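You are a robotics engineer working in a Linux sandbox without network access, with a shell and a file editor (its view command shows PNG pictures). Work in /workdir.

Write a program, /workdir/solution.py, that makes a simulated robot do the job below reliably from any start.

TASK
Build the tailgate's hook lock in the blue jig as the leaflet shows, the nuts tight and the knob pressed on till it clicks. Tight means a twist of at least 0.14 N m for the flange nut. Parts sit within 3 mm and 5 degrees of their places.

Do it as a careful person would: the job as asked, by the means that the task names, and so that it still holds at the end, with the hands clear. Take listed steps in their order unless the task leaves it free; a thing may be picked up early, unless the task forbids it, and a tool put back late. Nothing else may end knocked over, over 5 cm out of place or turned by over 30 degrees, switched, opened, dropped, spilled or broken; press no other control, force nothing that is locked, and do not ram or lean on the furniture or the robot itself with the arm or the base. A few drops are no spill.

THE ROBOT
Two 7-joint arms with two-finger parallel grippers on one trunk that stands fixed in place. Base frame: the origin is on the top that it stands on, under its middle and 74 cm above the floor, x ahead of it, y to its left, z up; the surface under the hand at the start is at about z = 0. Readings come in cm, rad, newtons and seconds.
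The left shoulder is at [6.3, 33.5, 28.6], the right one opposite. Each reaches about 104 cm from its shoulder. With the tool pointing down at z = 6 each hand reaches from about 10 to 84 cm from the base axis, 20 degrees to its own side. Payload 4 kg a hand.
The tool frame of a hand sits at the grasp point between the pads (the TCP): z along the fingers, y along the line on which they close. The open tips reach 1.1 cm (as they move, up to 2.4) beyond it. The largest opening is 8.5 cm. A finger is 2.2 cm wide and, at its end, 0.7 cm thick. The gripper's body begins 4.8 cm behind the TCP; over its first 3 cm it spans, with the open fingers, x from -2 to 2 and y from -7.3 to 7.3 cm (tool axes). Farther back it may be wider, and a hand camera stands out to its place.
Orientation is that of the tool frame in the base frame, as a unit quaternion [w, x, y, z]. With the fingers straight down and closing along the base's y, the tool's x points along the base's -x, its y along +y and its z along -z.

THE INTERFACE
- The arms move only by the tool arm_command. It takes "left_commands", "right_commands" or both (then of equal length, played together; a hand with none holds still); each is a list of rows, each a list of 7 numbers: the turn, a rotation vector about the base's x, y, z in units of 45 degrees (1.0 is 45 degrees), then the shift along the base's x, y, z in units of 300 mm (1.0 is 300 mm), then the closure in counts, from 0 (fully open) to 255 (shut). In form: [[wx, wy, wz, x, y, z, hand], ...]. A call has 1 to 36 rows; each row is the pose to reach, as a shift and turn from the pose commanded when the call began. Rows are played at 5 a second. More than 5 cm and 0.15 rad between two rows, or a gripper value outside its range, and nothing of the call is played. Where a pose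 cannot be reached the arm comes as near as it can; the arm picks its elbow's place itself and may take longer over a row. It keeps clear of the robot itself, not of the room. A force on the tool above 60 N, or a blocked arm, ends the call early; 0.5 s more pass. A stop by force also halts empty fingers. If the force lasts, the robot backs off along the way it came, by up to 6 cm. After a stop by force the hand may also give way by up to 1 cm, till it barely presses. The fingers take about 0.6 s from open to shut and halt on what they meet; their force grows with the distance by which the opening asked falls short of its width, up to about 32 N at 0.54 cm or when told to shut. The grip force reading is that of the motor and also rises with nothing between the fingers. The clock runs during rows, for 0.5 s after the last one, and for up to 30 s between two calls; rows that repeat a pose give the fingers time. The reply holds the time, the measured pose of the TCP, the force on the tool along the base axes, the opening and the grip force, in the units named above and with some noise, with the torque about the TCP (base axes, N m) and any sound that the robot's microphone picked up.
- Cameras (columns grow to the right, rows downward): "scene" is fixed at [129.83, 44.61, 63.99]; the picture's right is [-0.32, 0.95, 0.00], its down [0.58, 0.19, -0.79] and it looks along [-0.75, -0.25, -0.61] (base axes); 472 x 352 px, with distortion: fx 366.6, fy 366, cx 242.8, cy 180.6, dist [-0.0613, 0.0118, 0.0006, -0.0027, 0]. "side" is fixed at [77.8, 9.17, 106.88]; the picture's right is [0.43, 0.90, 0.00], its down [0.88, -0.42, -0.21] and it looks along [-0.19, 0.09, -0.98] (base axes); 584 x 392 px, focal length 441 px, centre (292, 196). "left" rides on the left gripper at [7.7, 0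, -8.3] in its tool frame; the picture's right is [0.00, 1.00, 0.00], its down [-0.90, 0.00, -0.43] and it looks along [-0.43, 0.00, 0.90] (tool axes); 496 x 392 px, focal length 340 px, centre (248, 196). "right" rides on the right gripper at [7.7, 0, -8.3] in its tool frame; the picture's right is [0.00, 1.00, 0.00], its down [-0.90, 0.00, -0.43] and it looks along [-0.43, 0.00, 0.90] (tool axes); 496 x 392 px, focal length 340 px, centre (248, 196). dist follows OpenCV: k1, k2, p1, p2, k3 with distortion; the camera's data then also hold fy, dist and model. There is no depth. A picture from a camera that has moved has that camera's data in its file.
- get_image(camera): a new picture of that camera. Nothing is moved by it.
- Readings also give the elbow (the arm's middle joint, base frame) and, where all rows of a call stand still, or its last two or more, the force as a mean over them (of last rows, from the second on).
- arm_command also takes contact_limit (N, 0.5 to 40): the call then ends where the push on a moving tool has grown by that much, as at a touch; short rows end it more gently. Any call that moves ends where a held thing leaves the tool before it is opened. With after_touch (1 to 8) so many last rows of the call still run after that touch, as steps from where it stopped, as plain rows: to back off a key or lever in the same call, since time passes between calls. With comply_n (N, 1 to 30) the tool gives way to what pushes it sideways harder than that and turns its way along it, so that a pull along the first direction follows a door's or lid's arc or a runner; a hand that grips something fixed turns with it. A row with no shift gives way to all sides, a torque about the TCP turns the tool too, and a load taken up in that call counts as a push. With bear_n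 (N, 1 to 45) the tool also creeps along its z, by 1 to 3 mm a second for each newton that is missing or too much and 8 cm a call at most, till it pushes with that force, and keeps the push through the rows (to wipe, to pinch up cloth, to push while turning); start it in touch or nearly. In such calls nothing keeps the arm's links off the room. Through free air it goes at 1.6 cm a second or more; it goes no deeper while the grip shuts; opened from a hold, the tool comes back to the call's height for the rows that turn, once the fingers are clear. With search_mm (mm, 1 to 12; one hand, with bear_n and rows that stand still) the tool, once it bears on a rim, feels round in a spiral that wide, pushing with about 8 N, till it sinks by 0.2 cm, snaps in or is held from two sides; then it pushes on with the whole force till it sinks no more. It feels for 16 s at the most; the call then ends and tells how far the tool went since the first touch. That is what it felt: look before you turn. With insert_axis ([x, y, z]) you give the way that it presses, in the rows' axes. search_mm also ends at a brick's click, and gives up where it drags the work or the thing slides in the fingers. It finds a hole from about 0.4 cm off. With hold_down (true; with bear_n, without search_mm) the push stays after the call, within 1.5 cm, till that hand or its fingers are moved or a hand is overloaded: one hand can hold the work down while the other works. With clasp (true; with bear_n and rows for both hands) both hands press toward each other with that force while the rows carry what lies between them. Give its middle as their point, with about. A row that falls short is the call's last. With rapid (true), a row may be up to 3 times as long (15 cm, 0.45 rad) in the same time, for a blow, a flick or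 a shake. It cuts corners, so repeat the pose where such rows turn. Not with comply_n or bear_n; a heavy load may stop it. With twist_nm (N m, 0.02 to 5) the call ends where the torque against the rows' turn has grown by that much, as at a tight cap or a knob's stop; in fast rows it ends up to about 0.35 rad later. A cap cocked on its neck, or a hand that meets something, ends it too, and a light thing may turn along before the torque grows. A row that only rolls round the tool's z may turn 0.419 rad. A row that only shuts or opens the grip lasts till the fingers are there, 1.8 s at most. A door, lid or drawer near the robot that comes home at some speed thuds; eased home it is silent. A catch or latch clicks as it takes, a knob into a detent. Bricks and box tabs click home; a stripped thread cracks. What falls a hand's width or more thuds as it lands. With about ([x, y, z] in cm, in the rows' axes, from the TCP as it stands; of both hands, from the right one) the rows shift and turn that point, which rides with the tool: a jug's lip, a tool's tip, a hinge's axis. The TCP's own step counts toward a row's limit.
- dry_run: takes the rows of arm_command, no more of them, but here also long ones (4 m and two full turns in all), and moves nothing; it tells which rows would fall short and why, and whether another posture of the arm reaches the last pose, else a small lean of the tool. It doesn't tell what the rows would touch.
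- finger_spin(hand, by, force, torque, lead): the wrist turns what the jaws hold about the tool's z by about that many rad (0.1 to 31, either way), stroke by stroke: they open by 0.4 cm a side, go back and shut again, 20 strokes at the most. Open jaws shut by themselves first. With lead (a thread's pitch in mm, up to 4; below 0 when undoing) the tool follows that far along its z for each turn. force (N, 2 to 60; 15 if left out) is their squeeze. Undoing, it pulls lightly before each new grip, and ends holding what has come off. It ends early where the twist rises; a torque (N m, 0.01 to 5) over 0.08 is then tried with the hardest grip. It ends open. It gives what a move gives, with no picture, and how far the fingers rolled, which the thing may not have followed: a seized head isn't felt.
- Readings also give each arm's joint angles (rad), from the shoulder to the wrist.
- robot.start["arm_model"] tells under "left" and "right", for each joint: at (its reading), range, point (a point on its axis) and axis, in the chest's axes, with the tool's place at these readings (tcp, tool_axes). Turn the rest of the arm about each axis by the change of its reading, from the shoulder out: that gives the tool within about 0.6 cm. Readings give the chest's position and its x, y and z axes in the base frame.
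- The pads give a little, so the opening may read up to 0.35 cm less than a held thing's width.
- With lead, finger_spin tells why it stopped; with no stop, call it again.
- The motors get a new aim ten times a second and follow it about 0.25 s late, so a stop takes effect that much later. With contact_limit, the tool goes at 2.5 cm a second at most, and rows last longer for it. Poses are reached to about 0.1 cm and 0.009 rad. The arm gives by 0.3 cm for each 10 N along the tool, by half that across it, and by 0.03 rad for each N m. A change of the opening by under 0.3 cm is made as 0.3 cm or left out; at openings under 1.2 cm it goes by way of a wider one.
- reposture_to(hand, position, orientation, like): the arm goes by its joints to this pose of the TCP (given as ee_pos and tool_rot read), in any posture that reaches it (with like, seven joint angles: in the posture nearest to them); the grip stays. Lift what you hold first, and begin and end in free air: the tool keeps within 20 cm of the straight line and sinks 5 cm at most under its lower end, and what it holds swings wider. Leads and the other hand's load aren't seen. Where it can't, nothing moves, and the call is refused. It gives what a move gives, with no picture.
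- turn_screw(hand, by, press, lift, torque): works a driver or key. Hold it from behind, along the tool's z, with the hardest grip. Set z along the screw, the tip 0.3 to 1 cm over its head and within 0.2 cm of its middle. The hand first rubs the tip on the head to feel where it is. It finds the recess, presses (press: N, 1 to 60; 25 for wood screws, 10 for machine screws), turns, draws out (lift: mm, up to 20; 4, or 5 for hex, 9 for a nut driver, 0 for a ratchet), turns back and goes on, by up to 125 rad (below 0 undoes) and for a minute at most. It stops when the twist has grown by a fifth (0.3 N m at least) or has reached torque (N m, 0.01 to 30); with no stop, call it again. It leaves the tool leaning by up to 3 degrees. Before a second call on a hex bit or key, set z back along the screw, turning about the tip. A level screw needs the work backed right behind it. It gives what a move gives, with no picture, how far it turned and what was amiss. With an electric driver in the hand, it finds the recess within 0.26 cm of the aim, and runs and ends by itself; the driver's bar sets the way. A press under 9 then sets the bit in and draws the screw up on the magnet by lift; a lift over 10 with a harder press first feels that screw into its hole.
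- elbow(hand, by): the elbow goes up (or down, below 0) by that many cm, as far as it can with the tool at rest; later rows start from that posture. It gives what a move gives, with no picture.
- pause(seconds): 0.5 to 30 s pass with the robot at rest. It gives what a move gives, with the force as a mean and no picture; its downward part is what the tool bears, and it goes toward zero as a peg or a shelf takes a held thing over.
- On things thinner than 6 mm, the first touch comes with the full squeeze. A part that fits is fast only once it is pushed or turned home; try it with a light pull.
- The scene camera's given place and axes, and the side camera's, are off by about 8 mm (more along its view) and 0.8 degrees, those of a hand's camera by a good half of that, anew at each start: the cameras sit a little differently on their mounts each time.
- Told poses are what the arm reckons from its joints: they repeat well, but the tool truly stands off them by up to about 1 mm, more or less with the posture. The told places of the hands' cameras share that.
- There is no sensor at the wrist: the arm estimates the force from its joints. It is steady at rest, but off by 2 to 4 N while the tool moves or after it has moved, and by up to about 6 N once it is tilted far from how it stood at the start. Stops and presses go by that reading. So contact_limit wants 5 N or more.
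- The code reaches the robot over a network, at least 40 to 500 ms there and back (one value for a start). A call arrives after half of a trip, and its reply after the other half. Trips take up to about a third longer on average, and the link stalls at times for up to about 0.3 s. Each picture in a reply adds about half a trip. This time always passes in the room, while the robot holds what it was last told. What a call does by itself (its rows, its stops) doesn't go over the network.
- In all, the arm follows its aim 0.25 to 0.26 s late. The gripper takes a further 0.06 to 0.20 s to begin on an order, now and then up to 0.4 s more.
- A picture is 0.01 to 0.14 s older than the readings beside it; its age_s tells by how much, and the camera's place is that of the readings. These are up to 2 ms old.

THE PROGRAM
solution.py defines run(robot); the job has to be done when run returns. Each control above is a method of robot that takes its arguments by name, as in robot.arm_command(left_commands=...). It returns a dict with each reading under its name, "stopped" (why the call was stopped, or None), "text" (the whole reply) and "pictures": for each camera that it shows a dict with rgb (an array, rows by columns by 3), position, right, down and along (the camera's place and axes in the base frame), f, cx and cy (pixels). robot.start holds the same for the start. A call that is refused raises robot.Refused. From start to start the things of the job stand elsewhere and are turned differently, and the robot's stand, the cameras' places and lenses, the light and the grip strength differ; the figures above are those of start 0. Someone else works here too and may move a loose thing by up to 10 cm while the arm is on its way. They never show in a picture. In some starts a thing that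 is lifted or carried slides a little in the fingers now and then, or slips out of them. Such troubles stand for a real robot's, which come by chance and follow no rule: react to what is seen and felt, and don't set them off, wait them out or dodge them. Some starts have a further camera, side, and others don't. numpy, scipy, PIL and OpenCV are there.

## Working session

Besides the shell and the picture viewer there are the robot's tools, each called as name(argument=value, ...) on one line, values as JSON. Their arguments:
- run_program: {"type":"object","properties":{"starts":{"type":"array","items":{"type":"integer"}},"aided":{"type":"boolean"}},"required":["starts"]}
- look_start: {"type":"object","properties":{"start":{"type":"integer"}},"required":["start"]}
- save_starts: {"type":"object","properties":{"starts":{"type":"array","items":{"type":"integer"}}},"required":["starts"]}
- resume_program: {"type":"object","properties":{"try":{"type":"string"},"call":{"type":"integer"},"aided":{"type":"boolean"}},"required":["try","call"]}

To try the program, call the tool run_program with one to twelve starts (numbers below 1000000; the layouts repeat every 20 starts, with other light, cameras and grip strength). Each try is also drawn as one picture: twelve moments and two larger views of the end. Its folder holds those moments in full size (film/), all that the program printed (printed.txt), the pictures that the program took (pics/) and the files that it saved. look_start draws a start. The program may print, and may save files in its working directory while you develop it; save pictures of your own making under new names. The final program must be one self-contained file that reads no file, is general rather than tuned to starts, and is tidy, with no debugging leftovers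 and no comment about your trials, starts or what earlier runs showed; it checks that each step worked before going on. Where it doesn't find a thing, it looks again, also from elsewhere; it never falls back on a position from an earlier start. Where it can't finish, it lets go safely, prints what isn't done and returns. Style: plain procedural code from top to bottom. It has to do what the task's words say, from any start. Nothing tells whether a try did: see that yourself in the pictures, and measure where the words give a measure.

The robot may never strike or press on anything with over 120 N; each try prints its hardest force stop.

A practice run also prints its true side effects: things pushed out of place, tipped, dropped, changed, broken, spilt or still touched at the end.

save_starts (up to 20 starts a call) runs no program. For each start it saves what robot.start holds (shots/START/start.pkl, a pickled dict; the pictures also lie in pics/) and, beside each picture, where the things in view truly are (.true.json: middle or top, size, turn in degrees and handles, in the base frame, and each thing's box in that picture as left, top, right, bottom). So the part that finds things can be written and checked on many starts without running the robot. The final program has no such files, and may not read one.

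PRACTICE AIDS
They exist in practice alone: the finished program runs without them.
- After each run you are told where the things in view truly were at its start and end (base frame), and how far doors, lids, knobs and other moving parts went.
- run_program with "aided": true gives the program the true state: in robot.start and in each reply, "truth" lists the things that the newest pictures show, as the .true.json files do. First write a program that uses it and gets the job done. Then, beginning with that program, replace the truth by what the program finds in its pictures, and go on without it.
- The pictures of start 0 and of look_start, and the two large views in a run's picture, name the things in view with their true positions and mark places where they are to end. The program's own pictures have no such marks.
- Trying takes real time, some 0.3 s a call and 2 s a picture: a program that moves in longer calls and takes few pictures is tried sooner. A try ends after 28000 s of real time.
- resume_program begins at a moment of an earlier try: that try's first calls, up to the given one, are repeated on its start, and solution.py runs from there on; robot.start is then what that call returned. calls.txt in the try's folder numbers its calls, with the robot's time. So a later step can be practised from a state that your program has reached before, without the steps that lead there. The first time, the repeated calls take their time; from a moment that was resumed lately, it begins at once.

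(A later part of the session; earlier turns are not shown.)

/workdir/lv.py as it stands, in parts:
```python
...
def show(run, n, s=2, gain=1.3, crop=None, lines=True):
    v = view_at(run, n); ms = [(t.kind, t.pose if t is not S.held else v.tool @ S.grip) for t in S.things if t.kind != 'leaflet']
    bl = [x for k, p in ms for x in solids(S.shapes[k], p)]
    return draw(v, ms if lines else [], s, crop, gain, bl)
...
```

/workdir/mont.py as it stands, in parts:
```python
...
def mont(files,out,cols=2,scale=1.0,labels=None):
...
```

```bash
cd /workdir && python sm.py 025 40; sed -n '/CHECKPOINT .* step 0/,$p' runs/025_start47/log.txt | grep -v "image" | cut -c1-200 | head -90
```

```text
025_start26 | The lock is built. / 19 1672.3 110 | plans 21 stuck 5 refused 2 slides 4 | 65[0back]grip=0.32 70[0back]grip=0.19 78[0back]review=0.25 91[0back]closer(54,-1)->0.61 565[18knob]seat[-0.056, -0.004, -0.252]
025_start27 | The lock is built. / 19 1910.0 124 | plans 25 stuck 5 refused 3 slides 2 | 65[0back]review=0.47 69[0back]review-link=0.00 90[0back]grip=0.35 95[0back]grip=0.34 103[0back]review=0.34 115[0back]!left the tool 115[0back]SLIP[51, 15, 7] 129[0back]closer(50,15)->0.96 171[1buffer]seat[0.017, 0.029, 0.36] 180[1buffer]seat[-0.01, -0.021, 0.261] 624[18knob]seat[-0.03, -0.028, -0.391]
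025_start30 | Not built in: safety pin, knob / 17 1478.5 135 | plans 21 stuck 2 refused 0 slides 1 | 204[6lever]!left the tool 204[6lever]SLIP[58, 4, 5] 507[17safety]!left the tool 507[17safety]SLIP[43, 9, 7] 521[17safety]closer(33,9)->1.0 545[17safety]closer(33,9)->1.06
025_start34 | The lock is built. / 19 1706.6 101 | plans 22 stuck 12 refused 1 slides 5 | 62[0back]grip=0.37 65[0back]grip=0.36 74[0back]review=0.14 80[0back]still=0.49 95[0back]seat[-0.219, -0.39, 0.504] 247[6lever]!left the tool 247[6lever]SLIP[46, 16, 4] 261[6lever]closer(44,19)->0.79 355[9link]seat[-0.082, 0.41, -0.104] 428[12collar]seat[-0.303, 0.043, -0.043] 558[17safety]review-pin=0.45
025_start44 | The lock is built. / 19 1719.8 67 | plans 25 stuck 6 refused 1 slides 0 | 62[0back]grip=0.38 69[0back]review=0.39 402[12collar]grip=0.00 616[18knob]seat[0.02, -0.057, -0.289]
025_start47 | Not built in: back plate, buffer, bush, bush, washer, washer, lever, hook, link bar, link pin, link pin, collar, collar, cover plate, nut, nut, nut, s | plans 2 stuck 0 refused 1 slides 0 | 67[0back]review-link=0.00 67[0back]review-link=0.00 80[0back]grip=0.34 83[0back]grip=0.30 92[0back]review=0.17 92[0back]review-buffer=0.00 105[0back]closer(47,22)->0.31
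CHECKPOINT 46 step 0 back plate
47 t=93.4 arm_co 2r d=[0. 0. 0.] w=[0. 0. 0.] g=201  -> [20.31, 26.4, 20.96] F [-0.2, -0.1, 0.0] T [0.0, 0.11, 0.09] op 1.8 0.1  | 
48 t=100.7 repost   -> [74.83, 7.31, 8.9] F [1.0, -1.6, 0.6] T [0.13, 0.26, 0.1] op 1.8 0.1  | 
50 t=102.5 arm_co 3r d=[4.483 5.353 0.075] w=[-0.002  0.     0.003] g=201  -> [79.3, 12.7, 9.02] F [0.6, -1.8, 1.1] T [0.15, 0.3, 0.21] op 1.8 0.1  | 
   # review back plate 0.967 [91.105  2.94  -0.013] True
   # plan back plate 37.031 True [85.93   2.552  3.411] 63.999
52 t=105.0 arm_co 5r d=[  6.621 -10.122  -0.663] w=[-0.     0.    -0.001] g=201  -> [85.92, 2.54, 8.35] F [0.3, -1.5, 0.9] T [0.04, 0.24, 0.05] op 1.8 0.1  | 
   # still 0.956
54 t=108.5 arm_co 13r d=[ 0.003  0.004 -4.922] w=[ 0.    -0.001 -0.001] g=201 {'contact_limit': 9} -> [85.92, 2.54, 3.46] F [1.7, -1.2, 0.4] T [0.15, 0.29, -0.04] op 1.8 0.0  | 
55 t=109.8 arm_co 2r d=[0. 0. 0.] w=[0. 0. 0.] g=254  -> [85.91, 2.56, 3.43] F [1.1, -0.9, 0.4] T [-0.03, 0.06, 0.14] op 0.96 36.3  | 
   # grip back plate 0.902 [ 0.024 -0.028  0.038 -0.007 -0.005 -0.002] 0.96
57 t=112.8 arm_co 7r d=[-0.984  3.075  0.003] w=[-0.001  0.     0.002] g=254 {'contact_limit': 15} -> [84.94, 5.64, 3.42] F [2.2, -0.1, 0.7] T [0.06, 0.01, 0.15] op 0.96 36.5  | 
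58 t=115.7 arm_co 7r d=[-2.714 -1.717 -0.007] w=[-0.001 -0.001  0.001] g=254 {'contact_limit': 15} -> [82.2, 3.77, 3.43] F [2.8, -1.2, -1.2] T [-0.14, 0.01, -0.16] op 0.96 37.0  | 
59 t=117.1 arm_co 4r d=[-1.885  0.616  0.007] w=[-0.002 -0.001 -0.001] g=254 {'contact_limit': 15} -> [80.41, 4.57, 3.43] F [1.4, -1.2, -0.6] T [-0.09, 0.1, 0.0] op 0.96 36.8  | 
60 t=118.4 arm_co 2r d=[0. 0. 0.] w=[0. 0. 0.] g=201  -> [80.35, 4.56, 3.49] F [0.8, -1.1, -0.8] T [0.07, 0.17, -0.09] op 1.84 0.0  | 
61 t=120.0 arm_co 4r d=[-0.004  0.034  5.042] w=[-0.  0. -0.] g=201  -> [80.33, 4.58, 8.48] F [1.3, -2.4, 1.6] T [0.37, 0.48, -0.03] op 1.84 0.1  | 
62 t=122.8 arm_co 4r d=[-0.014  0.014  9.993] w=[0.002 0.001 0.001] g=201  -> [80.34, 4.65, 18.48] F [1.4, 0.7, 1.1] T [0.0, 0.31, -0.25] op 1.84 0.1  | 
63 t=127.5 repost   -> [75.5, 2.29, 18.5] F [1.4, 0.6, 0.7] T [-0.12, 0.37, -0.08] op 1.84 0.0  | 
64 t=128.7 arm_co 2r d=[-0.007 -0.037 -4.703] w=[ 0.005 -0.001 -0.   ] g=201  -> [75.46, 2.21, 13.82] F [1.9, 0.2, 2.0] T [-0.14, 0.49, 0.02] op 1.84 0.1  | 
66 t=130.2 arm_co 3r d=[ 2.392 -6.569 -0.032] w=[-0.001  0.001  0.   ] g=201  -> [77.9, -4.34, 13.71] F [1.7, 0.8, 1.0] T [-0.18, 0.51, -0.04] op 1.84 0.0  | 
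   # review back plate 0.927 [85.641  4.859 -0.078] True
   # review link bar 0.004 [89.327 -2.838 -0.067] False
   # review link bar 0.002 [95.39  -0.934 -0.07 ] False
   # plan back plate 6.723 True [85.063  1.92   5.694] 48.316
68 t=132.6 arm_co 4r d=[ 7.181  6.252 -5.076] w=[-0.001  0.    -0.036] g=201  -> [85.09, 1.9, 8.62] F [0.2, -0.1, 0.9] T [-0.14, 0.22, 0.03] op 1.84 0.1  | 
   # still 0.971
70 t=135.1 arm_co 8r d=[-0.008  0.006 -2.966] w=[-0.     0.    -0.001] g=201 {'contact_limit': 9} -> [85.01, 1.93, 5.7] F [0.8, 0.1, 0.7] T [0.02, 0.31, 0.08] op 1.84 0.0  | 
71 t=136.5 arm_co 2r d=[0. 0. 0.] w=[0. 0. 0.] g=254  -> [85.01, 1.92, 5.73] F [1.0, 0.1, 1.1] T [-0.08, 0.3, 0.09] op 0.96 37.0  | 
   # grip back plate 0.922 [ 0.06  -0.009  0.021 -0.003 -0.001  0.004] 0.96
73 t=138.4 arm_co 5r d=[-1.887  0.73   0.024] w=[ 0.001 -0.001  0.002] g=254 {'contact_limit': 15} -> [83.14, 2.66, 5.72] F [2.4, 0.3, 1.9] T [-0.06, 0.07, -0.18] op 0.96 36.5  | 
74 t=140.7 arm_co 8r d=[-0.006  0.006  3.993] w=[-0.001 -0.    -0.001] g=254 {'contact_limit': 14.3} -> [83.14, 2.67, 9.66] F [1.4, 0.5, -4.3] T [-0.19, 0.29, -0.07] op 0.96 36.8  | 
   # grip back plate 0.886 [-0.027  0.01   0.014  0.001  0.003 -0.008] 0.96
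76 t=145.9 repost   -> [41.99, 24.0, 24.01] F [0.2, -1.2, -6.0] T [0.08, 0.03, 0.14] op 0.92 36.6  | 
76 reposture_to REFUSED it found no way there; nothing moved [48.589 13.14  14.998] [ 0.793  0.478  0.     2.388 -1.028 -0.667  0.316] [0.239, 0.222, -0.003, 1.834, 0.002, 1.084, -0.244]
77 t=149.4 repost   -> [46.91, 6.08, 16.62] F [1.5, -0.8, -5.4] T [0.09, 0.32, -0.02] op 0.92 37.1  | 
78 t=153.2 repost   -> [48.55, 13.15, 14.96] F [2.3, 0.0, -4.2] T [-0.13, 0.65, -0.04] op 0.92 37.0  | 
79 t=154.2 arm_co 1r d=[ 0.039 -0.01  -2.962] w=[ 0.003 -0.002 -0.004] g=254  -> [48.57, 13.15, 12.02] F [3.1, 1.4, -4.7] T [-0.3, 0.68, -0.16] op 0.92 36.9  | 
   # grip back plate 0.343 [-0.114 -0.313  0.171 -0.059 -0.02  -0.094] 0.92
81 t=166.5 repost   -> [51.58, 0.46, 11.74] F [1.0, 0.9, -4.2] T [-0.14, 0.5, -0.06] op 0.92 36.9  | 
82 t=167.5 arm_co 2r d=[ 0.003 -0.052 -3.042] w=[0.001 0.    0.001] g=254  -> [51.79, 0.21, 9.31] F [2.0, -0.8, 6.0] T [0.21, 0.21, -0.26] op 0.92 36.8  | 
   # grip back plate 0.302 [-1.478 -0.012 -0.062 -0.018  0.238 -0.09 ] 0.92
84 t=168.9 arm_co 1r d=[-0.207  0.198 -1.112] w=[-0.005  0.016  0.005] g=254  -> [51.79, -0.09, 8.9] F [5.5, -5.7, 14.0] T [0.2, 0.29, -0.12] op 1.0 37.0  | 
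85 t=170.2 arm_co 14r d=[-0.207  0.498 -3.252] w=[0.001 0.013 0.003] g=254 {'contact_limit': 6} -> [51.62, 0.06, 8.99] F [1.2, 1.4, 0.0] T [-0.01, 0.48, -0.04] op 0.96 36.6 stopped in row 3: TOUCH | 
   # down 3.287 [53.     3.    -0.068]
86 t=171.9 arm_co 2r d=[0. 0. 0.] w=[0. 0. 0.] g=201  -> [51.64, -0.06, 9.08] F [2.0, -1.3, 1.6] T [-0.19, 0.18, -0.22] op 1.84 1.5  | 
87 t=173.9 arm_co 3r d=[ 0.014 -0.084  3.35 ] w=[-0.001 -0.001 -0.004] g=201  -> [51.58, -0.0, 12.08] F [2.3, -0.4, -0.7] T [0.14, 0.34, -0.01] op 1.8 0.1  | 
88 t=180.7 repost   -> [41.94, 24.07, 23.99] F [2.8, -0.3, 0.1] T [0.07, 0.4, -0.02] op 1.8 0.1  | 
89 t=185.8 repost   -> [52.1, 1.8, 19.78] F [0.9, 0.0, -0.4] T [0.03, 0.2, 0.08] op 1.8 0.0  | 
91 t=188.1 arm_co 3r d=[-6.726  1.851 -0.027] w=[-0.006 -0.    -0.001] g=201  -> [45.42, 3.69, 19.75] F [0.9, -0.8, -0.2] T [0.03, 0.11, -0.01] op 1.8 0.0  | 
   # review back plate 0.168 [53.248  2.663  3.361] True
   # review buffer 0.0 [52.908  5.016 -0.039] False
93 t=190.5 arm_co 2r d=[0. 0. 0.] w=[0. 0. 0.] g=1  -> [45.42, 3.69, 19.75] F [1.3, -0.8, -0.5] T [0.07, 0.22, 0.11] op 8.48 0.1  | 
94 t=192.9 arm_co 5r d=[ 7.39   2.977 -0.229] w=[-0.224  0.012  0.523] g=1  -> [52.73, 6.59, 19.54] F [0.8, -1.1, -0.5] T [0.08, 0.14, -0.02] op 8.48 0.0  | 
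96 t=195.3 arm_co 7r d=[-5.988 -1.104 -0.673] w=[ 0.232 -0.029 -0.782] g=1  -> [46.78, 5.52, 18.93] F [1.2, -0.9, 0.7] T [0.17, 0.29, 0.1] op 8.48 0.1  | 
98 t=197.8 arm_co 4r d=[ 4.491 -7.796 -0.76 ] w=[ 0.227 -0.095  0.261] g=1  -> [51.36, -2.17, 18.23] F [0.4, -1.8, 0.6] T [0.2, 0.23, 0.11] op 8.48 0.0  | 
100 t=202.6 repost   -> [47.69, 21.24, 12.38] F [1.5, -1.8, 0.1] T [0.19, 0.23, 0.08] op 8.48 0.1  | 
102 t=205.0 arm_co 7r d=[ 0.471  0.929 -0.025] w=[-0.002  0.004  0.78 ] g=1  -> [48.21, 22.23, 12.41] F [0.9, -1.5, -0.5] T [0.12, 0.22, 0.09] op 8.48 0.2  | 
104 t=208.1 arm_co 7r d=[-0.368  0.946 -0.017] w=[ 0.    -0.001  0.786] g=1  -> [47.77, 23.03, 12.25] F [0.0, -1.3, -1.1] T [0.21, 0.05, 0.04] op 8.48 0.1  | 
   # closer buffer 0.342 [46.821 22.225  2.976] [(np.float64(0.31), array([48.214, 24.621,  0.001]), array([-0., -0.,  1.]))]
106 t=211.3 repost   -> [51.17, 3.82, 19.55] F [1.0, 0.1, 1.1] T [0.17, 0.15, 0.07] op 8.48 0.0  | 
108 t=213.2 arm_co 5r d=[ 3.897  5.182 -0.722] w=[0.057 0.221 0.521] g=1  -> [55.07, 9.07, 18.83] F [-0.8, -2.3, -0.8] T [0.3, -0.05, 0.04] op 8.48 0.0  | 
110 t=217.4 repost   -> [54.07, 10.12, 18.12] F [-0.5, -1.2, -0.2] T [0.16, -0.06, 0.1] op 8.48 0.0  | 
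112 t=225.9 repost   -> [89.69, 25.26, 19.48] F [2.2, 0.4, 0.1] T [0.01, 0.28, -0.03] op 8.48 0.0  | 
114 t=227.6 arm_co 4r d=[-7.53  -9.034  0.013] w=[ 0.001  0.002 -0.264] g=1  -> [82.12, 16.27, 19.45] F [1.5, 0.7, 0.9] T [-0.04, 0.42, 0.0] op 8.48 0.1  | 
116 t=230.6 repost   -> [90.13, 4.2, 19.48] F [1.1, -0.3, 0.9] T [0.06, 0.34, 0.02] op 8.48 0.1  | 
118 t=232.4 arm_co 5r d=[-12.766  -5.278   0.013] w=[-0.002  0.    -0.266] g=1  -> [77.4, -1.01, 19.59] F [1.8, 0.1, 0.9] T [-0.04, 0.28, -0.2] op 8.48 0.1  | 
120 t=234.1 arm_co 4r d=[-8.32   7.972  2.125] w=[0.094 0.227 0.262] g=1  -> [69.0, 6.86, 21.6] F [-0.2, -1.0, 0.4] T [0.09, 0.11, 0.1] op 8.48 0.1  | 
122 t=236.0 repost   -> [74.84, 25.33, 21.64] F [3.0, -1.1, 0.3] T [0.11, 0.47, 0.07] op 8.48 0.0  | 
124 t=237.9 repost   -> [57.79, 25.19, 22.51] F [0.9, -1.2, 1.5] T [0.08, 0.26, 0.09] op 8.48 0.0  | 
126 t=240.8 repost   -> [52.15, 1.94, 22.46] F [1.2, -1.3, 1.2] T [0.2, 0.32, 0.02] op 8.48 0.0  | 
128 t=243.1 repost   -> [38.52, 21.42, 22.15] F [0.6, -1.4, 0.0] T [0.25, 0.11, 0.03] op 8.48 0.1  | 
130 t=245.4 repost   -> [31.04, 0.28, 22.51] F [1.2, -0.1, -0.1] T [0.08, 0.31, -0.05] op 8.48 0.1  | 
132 t=247.2 repost   -> [19.63, -7.88, 22.53] F [0.1, -1.8, 0.9] T [0.31, 0.07, -0.02] op 8.48 0.0  | 
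134 t=250.8 repost   -> [10.09, 9.68, 22.53] F [1.0, -1.8, 0.0] T [0.23, 0.19, 0.07] op 8.48 0.0  | 
136 t=252.3 arm_co 3r d=[ 1.676  5.095 -0.346] w=[ 0.142 -0.18  -0.26 ] g=1  -> [11.74, 14.68, 22.15] F [1.3, -1.3, -0.8] T [0.24, 0.27, -0.06] op 8.48 0.0  | 
138 t=254.3 arm_co 5r d=[ 7.554 10.71   0.01 ] w=[-0.     0.     0.524] g=1  -> [19.26, 25.48, 22.11] F [0.1, -0.7, 0.8] T [0.16, 0.08, -0.01] op 8.48 0.1  | 
140 t=272.8 repost   -> [81.76, 33.25, 19.46] F [0.9, -0.1, 1.9] T [-0.03, 0.35, 0.01] op 8.48 0.1  | 
142 t=274.5 arm_co 4r d=[ -2.705 -10.336   2.187] w=[ 0.029  0.241 -0.257] g=1  -> [78.94, 22.89, 21.64] F [0.8, 0.6, 0.5] T [0.02, 0.27, -0.12] op 8.48 0.0  | 
144 t=276.2 arm_co 4r d=[  3.139 -10.681  -2.152] w=[-0.063 -0.235 -0.002] g=1  -> [82.24, 12.25, 19.57] F [1.1, -0.2, 1.5] T [0.16, 0.28, -0.14] op 8.48 0.1  | 
146 t=277.9 arm_co 4r d=[-8.431 -7.846  2.131] w=[ 0.095  0.227 -0.261] g=1  -> [73.68, 4.43, 21.71] F [0.0, -0.1, 0.2] T [0.02, 0.17, 0.04] op 8.48 0.0  | 
148 t=280.0 arm_co 5r d=[-7.609  9.465  0.828] w=[0.115 0.197 0.   ] g=1  -> [66.11, 13.92, 22.52] F [1.1, -0.8, 0.8] T [0.1, 0.33, 0.04] op 8.48 0.1  | 
150 t=282.6 repost   -> [71.83, 33.02, 22.5] F [0.1, -0.2, -0.4] T [0.02, -0.01, 0.05] op 8.48 0.0  | 
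152 t=285.3 repost   -> [54.69, 34.29, 22.18] F [1.1, -0.4, -0.7] T [0.08, 0.2, 0.13] op 8.48 0.1  | 
154 t=287.8 repost   -> [48.96, 9.29, 22.17] F [1.0, -0.4, 0.2] T [0.14, 0.14, 0.11] op 8.48 0.0  | 
156 t=290.9 repost   -> [35.11, 26.71, 20.55] F [0.4, -1.6, -2.2] T [0.25, 0.23, 0.06] op 8.48 0.1  | 
158 t=294.4 repost   -> [25.96, 4.42, 22.13] F [1.8, 0.1, -0.2] T [0.08, 0.16, 0.03] op 8.48 0.1  | 
160 t=296.7 repost   -> [13.95, -3.58, 22.17] F [2.0, -0.3, -0.5] T [0.02, 0.34, 0.09] op 8.48 0.0  | 
162 t=298.5 repost   -> [7.73, 10.75, 20.63] F [1.6, 0.5, 0.3] T [-0.06, 0.25, 0.18] op 8.48 0.1  | 
164 t=300.5 arm_co 5r d=[ 1.946  5.463 -0.054] w=[ 0.003 -0.001 -0.521] g=1  -> [9.64, 16.18, 20.55] F [-1.2, -1.2, -1.0] T [0.13, -0.06, 0.09] op 8.48 0.1  | 
166 t=302.6 arm_co 5r d=[ 6.011 12.01   0.008] w=[ 0.     0.002 -0.001] g=1  -> [15.63, 28.19, 20.54] F [0.4, 0.6, -1.1] T [-0.03, 0.09, 0.11] op 8.48 0.2  | 
```

```bash
cd /workdir && for s in 26 27 34 44 30; do echo == $s; sed -n '/CHECKPOINT .* step 0/,/CHECKPOINT .* step 1 /p' runs/025_start$s/log.txt | grep "repos\|# grip\|# plan" | sed 's/F \[.*\] T \[[^]]*\]//' | cut -c1-150 | head -14; done; cat > e.py <<'E'
exec(open('lv.py').read().split("if __name__")[0])
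L=[('025_start47',75),('025_start47',80),('025_start47',83),('025_start26',65),('025_start27',90),('025_start34',62),('025_start44',62),('025_start47',95)]
mont([show(r,n,1) for r,n in L],'/workdir/v/a.png',4,1,[f'{r[-2:]}:{n}' for r,n in L])
E
python e.py
```

```text
== 26
48 t=111.5 repost   -> [81.44, 4.67, 13.51]  op 1.76 0.1  | 
   # plan back plate 7.094 True [91.227  2.2    5.061] 48.002
   # grip back plate 0.965 [-0.009 -0.001 -0.033 -0.001  0.002  0.001] 0.97
   # grip back plate 0.944 [-0.073 -0.077 -0.09  -0.019 -0.001  0.014] 0.97
61 reposture_to REFUSED it found no way there; nothing moved [45.529 14.769 37.1  ] [ 0.885  0.531  0.     1.264  0.689  1.828 -2.174] [0.382, 0.925, 
62 t=137.3 repost   -> [61.76, 4.37, 27.93]  op 0.97 25.5  | 
63 t=142.6 repost   -> [45.57, 14.75, 37.09]  op 0.97 26.1  | 
   # grip back plate 0.319 [ 0.142  0.011 -0.305  0.007 -0.012 -0.006] 0.97
66 reposture_to REFUSED it found no way there; nothing moved [54.518  4.026 28.94 ] [ 0.127  0.678  0.     1.272 -0.829  1.436  1.938] [0.909, 0.595, 
67 t=165.5 repost   -> [41.68, 10.4, 21.11]  op 0.97 25.9  | 
68 t=172.9 repost   -> [54.48, 3.98, 28.94]  op 0.97 26.4  | 
   # grip back plate 0.188 [ 0.132  0.03  -0.306  0.003 -0.036 -0.008] 0.97
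80 t=192.6 repost   -> [50.22, -0.06, 19.84]  op 8.53 0.0  | 
   # plan back plate 0.853 True [54.165  2.524  4.42 ] 0.001
== 27
48 t=122.6 repost   -> [74.86, 7.31, 8.98]  op 1.78 0.0  | 
   # plan back plate 37.02 True [86.031  2.559  3.411] 63.998
   # grip back plate 0.918 [ 0.169 -0.017  0.016 -0.007 -0.006 -0.003] 0.96
   # plan back plate 5.599 True [86.984  7.64   5.871] 48.0
70 t=164.0 repost   -> [87.04, 7.64, 11.76]  op 1.85 0.0  | 
   # plan back plate 9.192 True [87.443  7.762  5.391] 40.0
   # grip back plate 0.885 [ 0.021  0.004 -0.042 -0.001 -0.002  0.002] 0.96
   # grip back plate 0.928 [-0.134  0.02  -0.026  0.007  0.005 -0.043] 0.96
87 t=196.0 repost   -> [42.04, 23.96, 24.16]  op 0.96 28.7  | 
87 reposture_to REFUSED it found no way there; nothing moved [49.147 13.148 11.551] [ 0.723  0.52   0.     2.285 -1.186 -0.497  0.506] [0.23, 0.222, -
88 t=200.0 repost   -> [47.49, 5.45, 16.8]  op 0.96 29.1  | 
89 t=204.8 repost   -> [49.17, 13.11, 11.56]  op 0.96 29.3  | 
   # grip back plate 0.354 [-0.227 -0.115  0.088 -0.026  0.042 -0.042] 0.96
90 reposture_to REFUSED it found no way there; nothing moved [42. 24. 24.] [ 0.245  0.223  0.     1.833  0.     1.086 -0.245] [0.742, 0.52, 0.026, 2.2
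== 34
48 t=102.4 repost   -> [77.32, 6.16, 13.91]  op 1.84 0.0  | 
   # plan back plate 6.72 True [86.928  6.139  5.904] 48.001
   # grip back plate 0.883 [-0.041  0.024 -0.007  0.001  0.004 -0.002] 0.95
   # grip back plate 0.893 [-0.037  0.014  0.011 -0.     0.006 -0.003] 0.95
60 t=120.0 repost   -> [41.99, 23.95, 24.0]  op 0.92 32.9  | 
61 t=128.3 repost   -> [48.74, 13.04, 12.05]  op 0.92 33.3  | 
   # grip back plate 0.371 [-0.072 -0.294  0.182 -0.059 -0.031 -0.09 ] 0.92
63 t=140.8 repost   -> [51.51, 0.35, 11.67]  op 0.92 33.1  | 
   # grip back plate 0.357 [-0.986 -0.007  0.223 -0.009  0.201 -0.075] 0.92
70 t=155.4 repost   -> [42.02, 24.04, 24.04]  op 1.8 0.0  | 
71 t=161.0 repost   -> [52.19, 2.14, 17.53]  op 1.8 0.1  | 
   # plan back plate 0.853 True [49.489  4.068  4.481] 0.0
   # grip back plate 0.718 [-0.256 -0.039  0.472 -0.027  0.151 -0.006] 0.95
   # grip back plate 0.936 [ 0.058  0.033  0.073  0.009 -0.027 -0.006] 0.95
== 44
48 t=101.0 repost   -> [41.98, 23.92, 24.0]  op 1.8 0.1  | 
49 t=106.1 repost   -> [84.91, 8.18, 12.92]  op 1.8 0.0  | 
   # plan back plate 9.888 True [94.874  4.516  6.148] 56.001
53 t=117.2 repost   -> [94.87, 4.44, 8.52]  op 1.8 0.1  | 
   # grip back plate 0.938 [ 0.029 -0.022 -0.035 -0.001  0.001  0.004] 0.96
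   # grip back plate 0.38 [-0.016  0.07  -0.02   0.016  0.019  0.033] 0.96
66 t=146.1 repost   -> [82.23, 10.03, 14.21]  op 1.8 0.1  | 
71 t=157.9 repost   -> [78.0, 2.22, 21.03]  op 1.8 0.1  | 
   # plan back plate 5.483 True [88.842  6.342  5.789] 64.001
   # grip back plate 0.965 [ 0.046 -0.024 -0.016 -0.008 -0.001 -0.   ] 0.93
   # grip back plate 0.996 [-0.019  0.028 -0.008  0.005  0.005 -0.   ] 0.93
84 t=178.7 repost   -> [53.48, 12.72, 15.79]  op 0.93 31.9  | 
   # grip back plate 0.93 [-0.004  0.007 -0.013  0.001  0.     0.   ] 0.93
   # grip back plate 0.939 [-0.001 -0.001  0.001 -0.     0.     0.   ] 0.93
== 30
48 t=99.2 repost   -> [75.34, 5.04, 14.27]  op 1.84 0.1  | 
   # plan back plate 2.599 True [83.916  4.039  4.873] 39.999
   # grip back plate 0.946 [ 0.024  0.013  0.003  0.005 -0.004 -0.003] 0.96
   # grip back plate 0.858 [-0.052  0.005 -0.007  0.003  0.006 -0.009] 0.96
60 t=117.8 repost   -> [46.0, 16.4, 14.78]  op 0.96 32.4  | 
   # grip back plate 0.84 [-0.025 -0.004  0.005  0.002  0.003 -0.004] 0.96
   # grip back plate 0.82 [ 0.001 -0.     0.002  0.    -0.    -0.   ] 0.96
   # grip back plate 0.838 [ 0.033 -0.027  0.062 -0.005 -0.005 -0.012] 0.96
```

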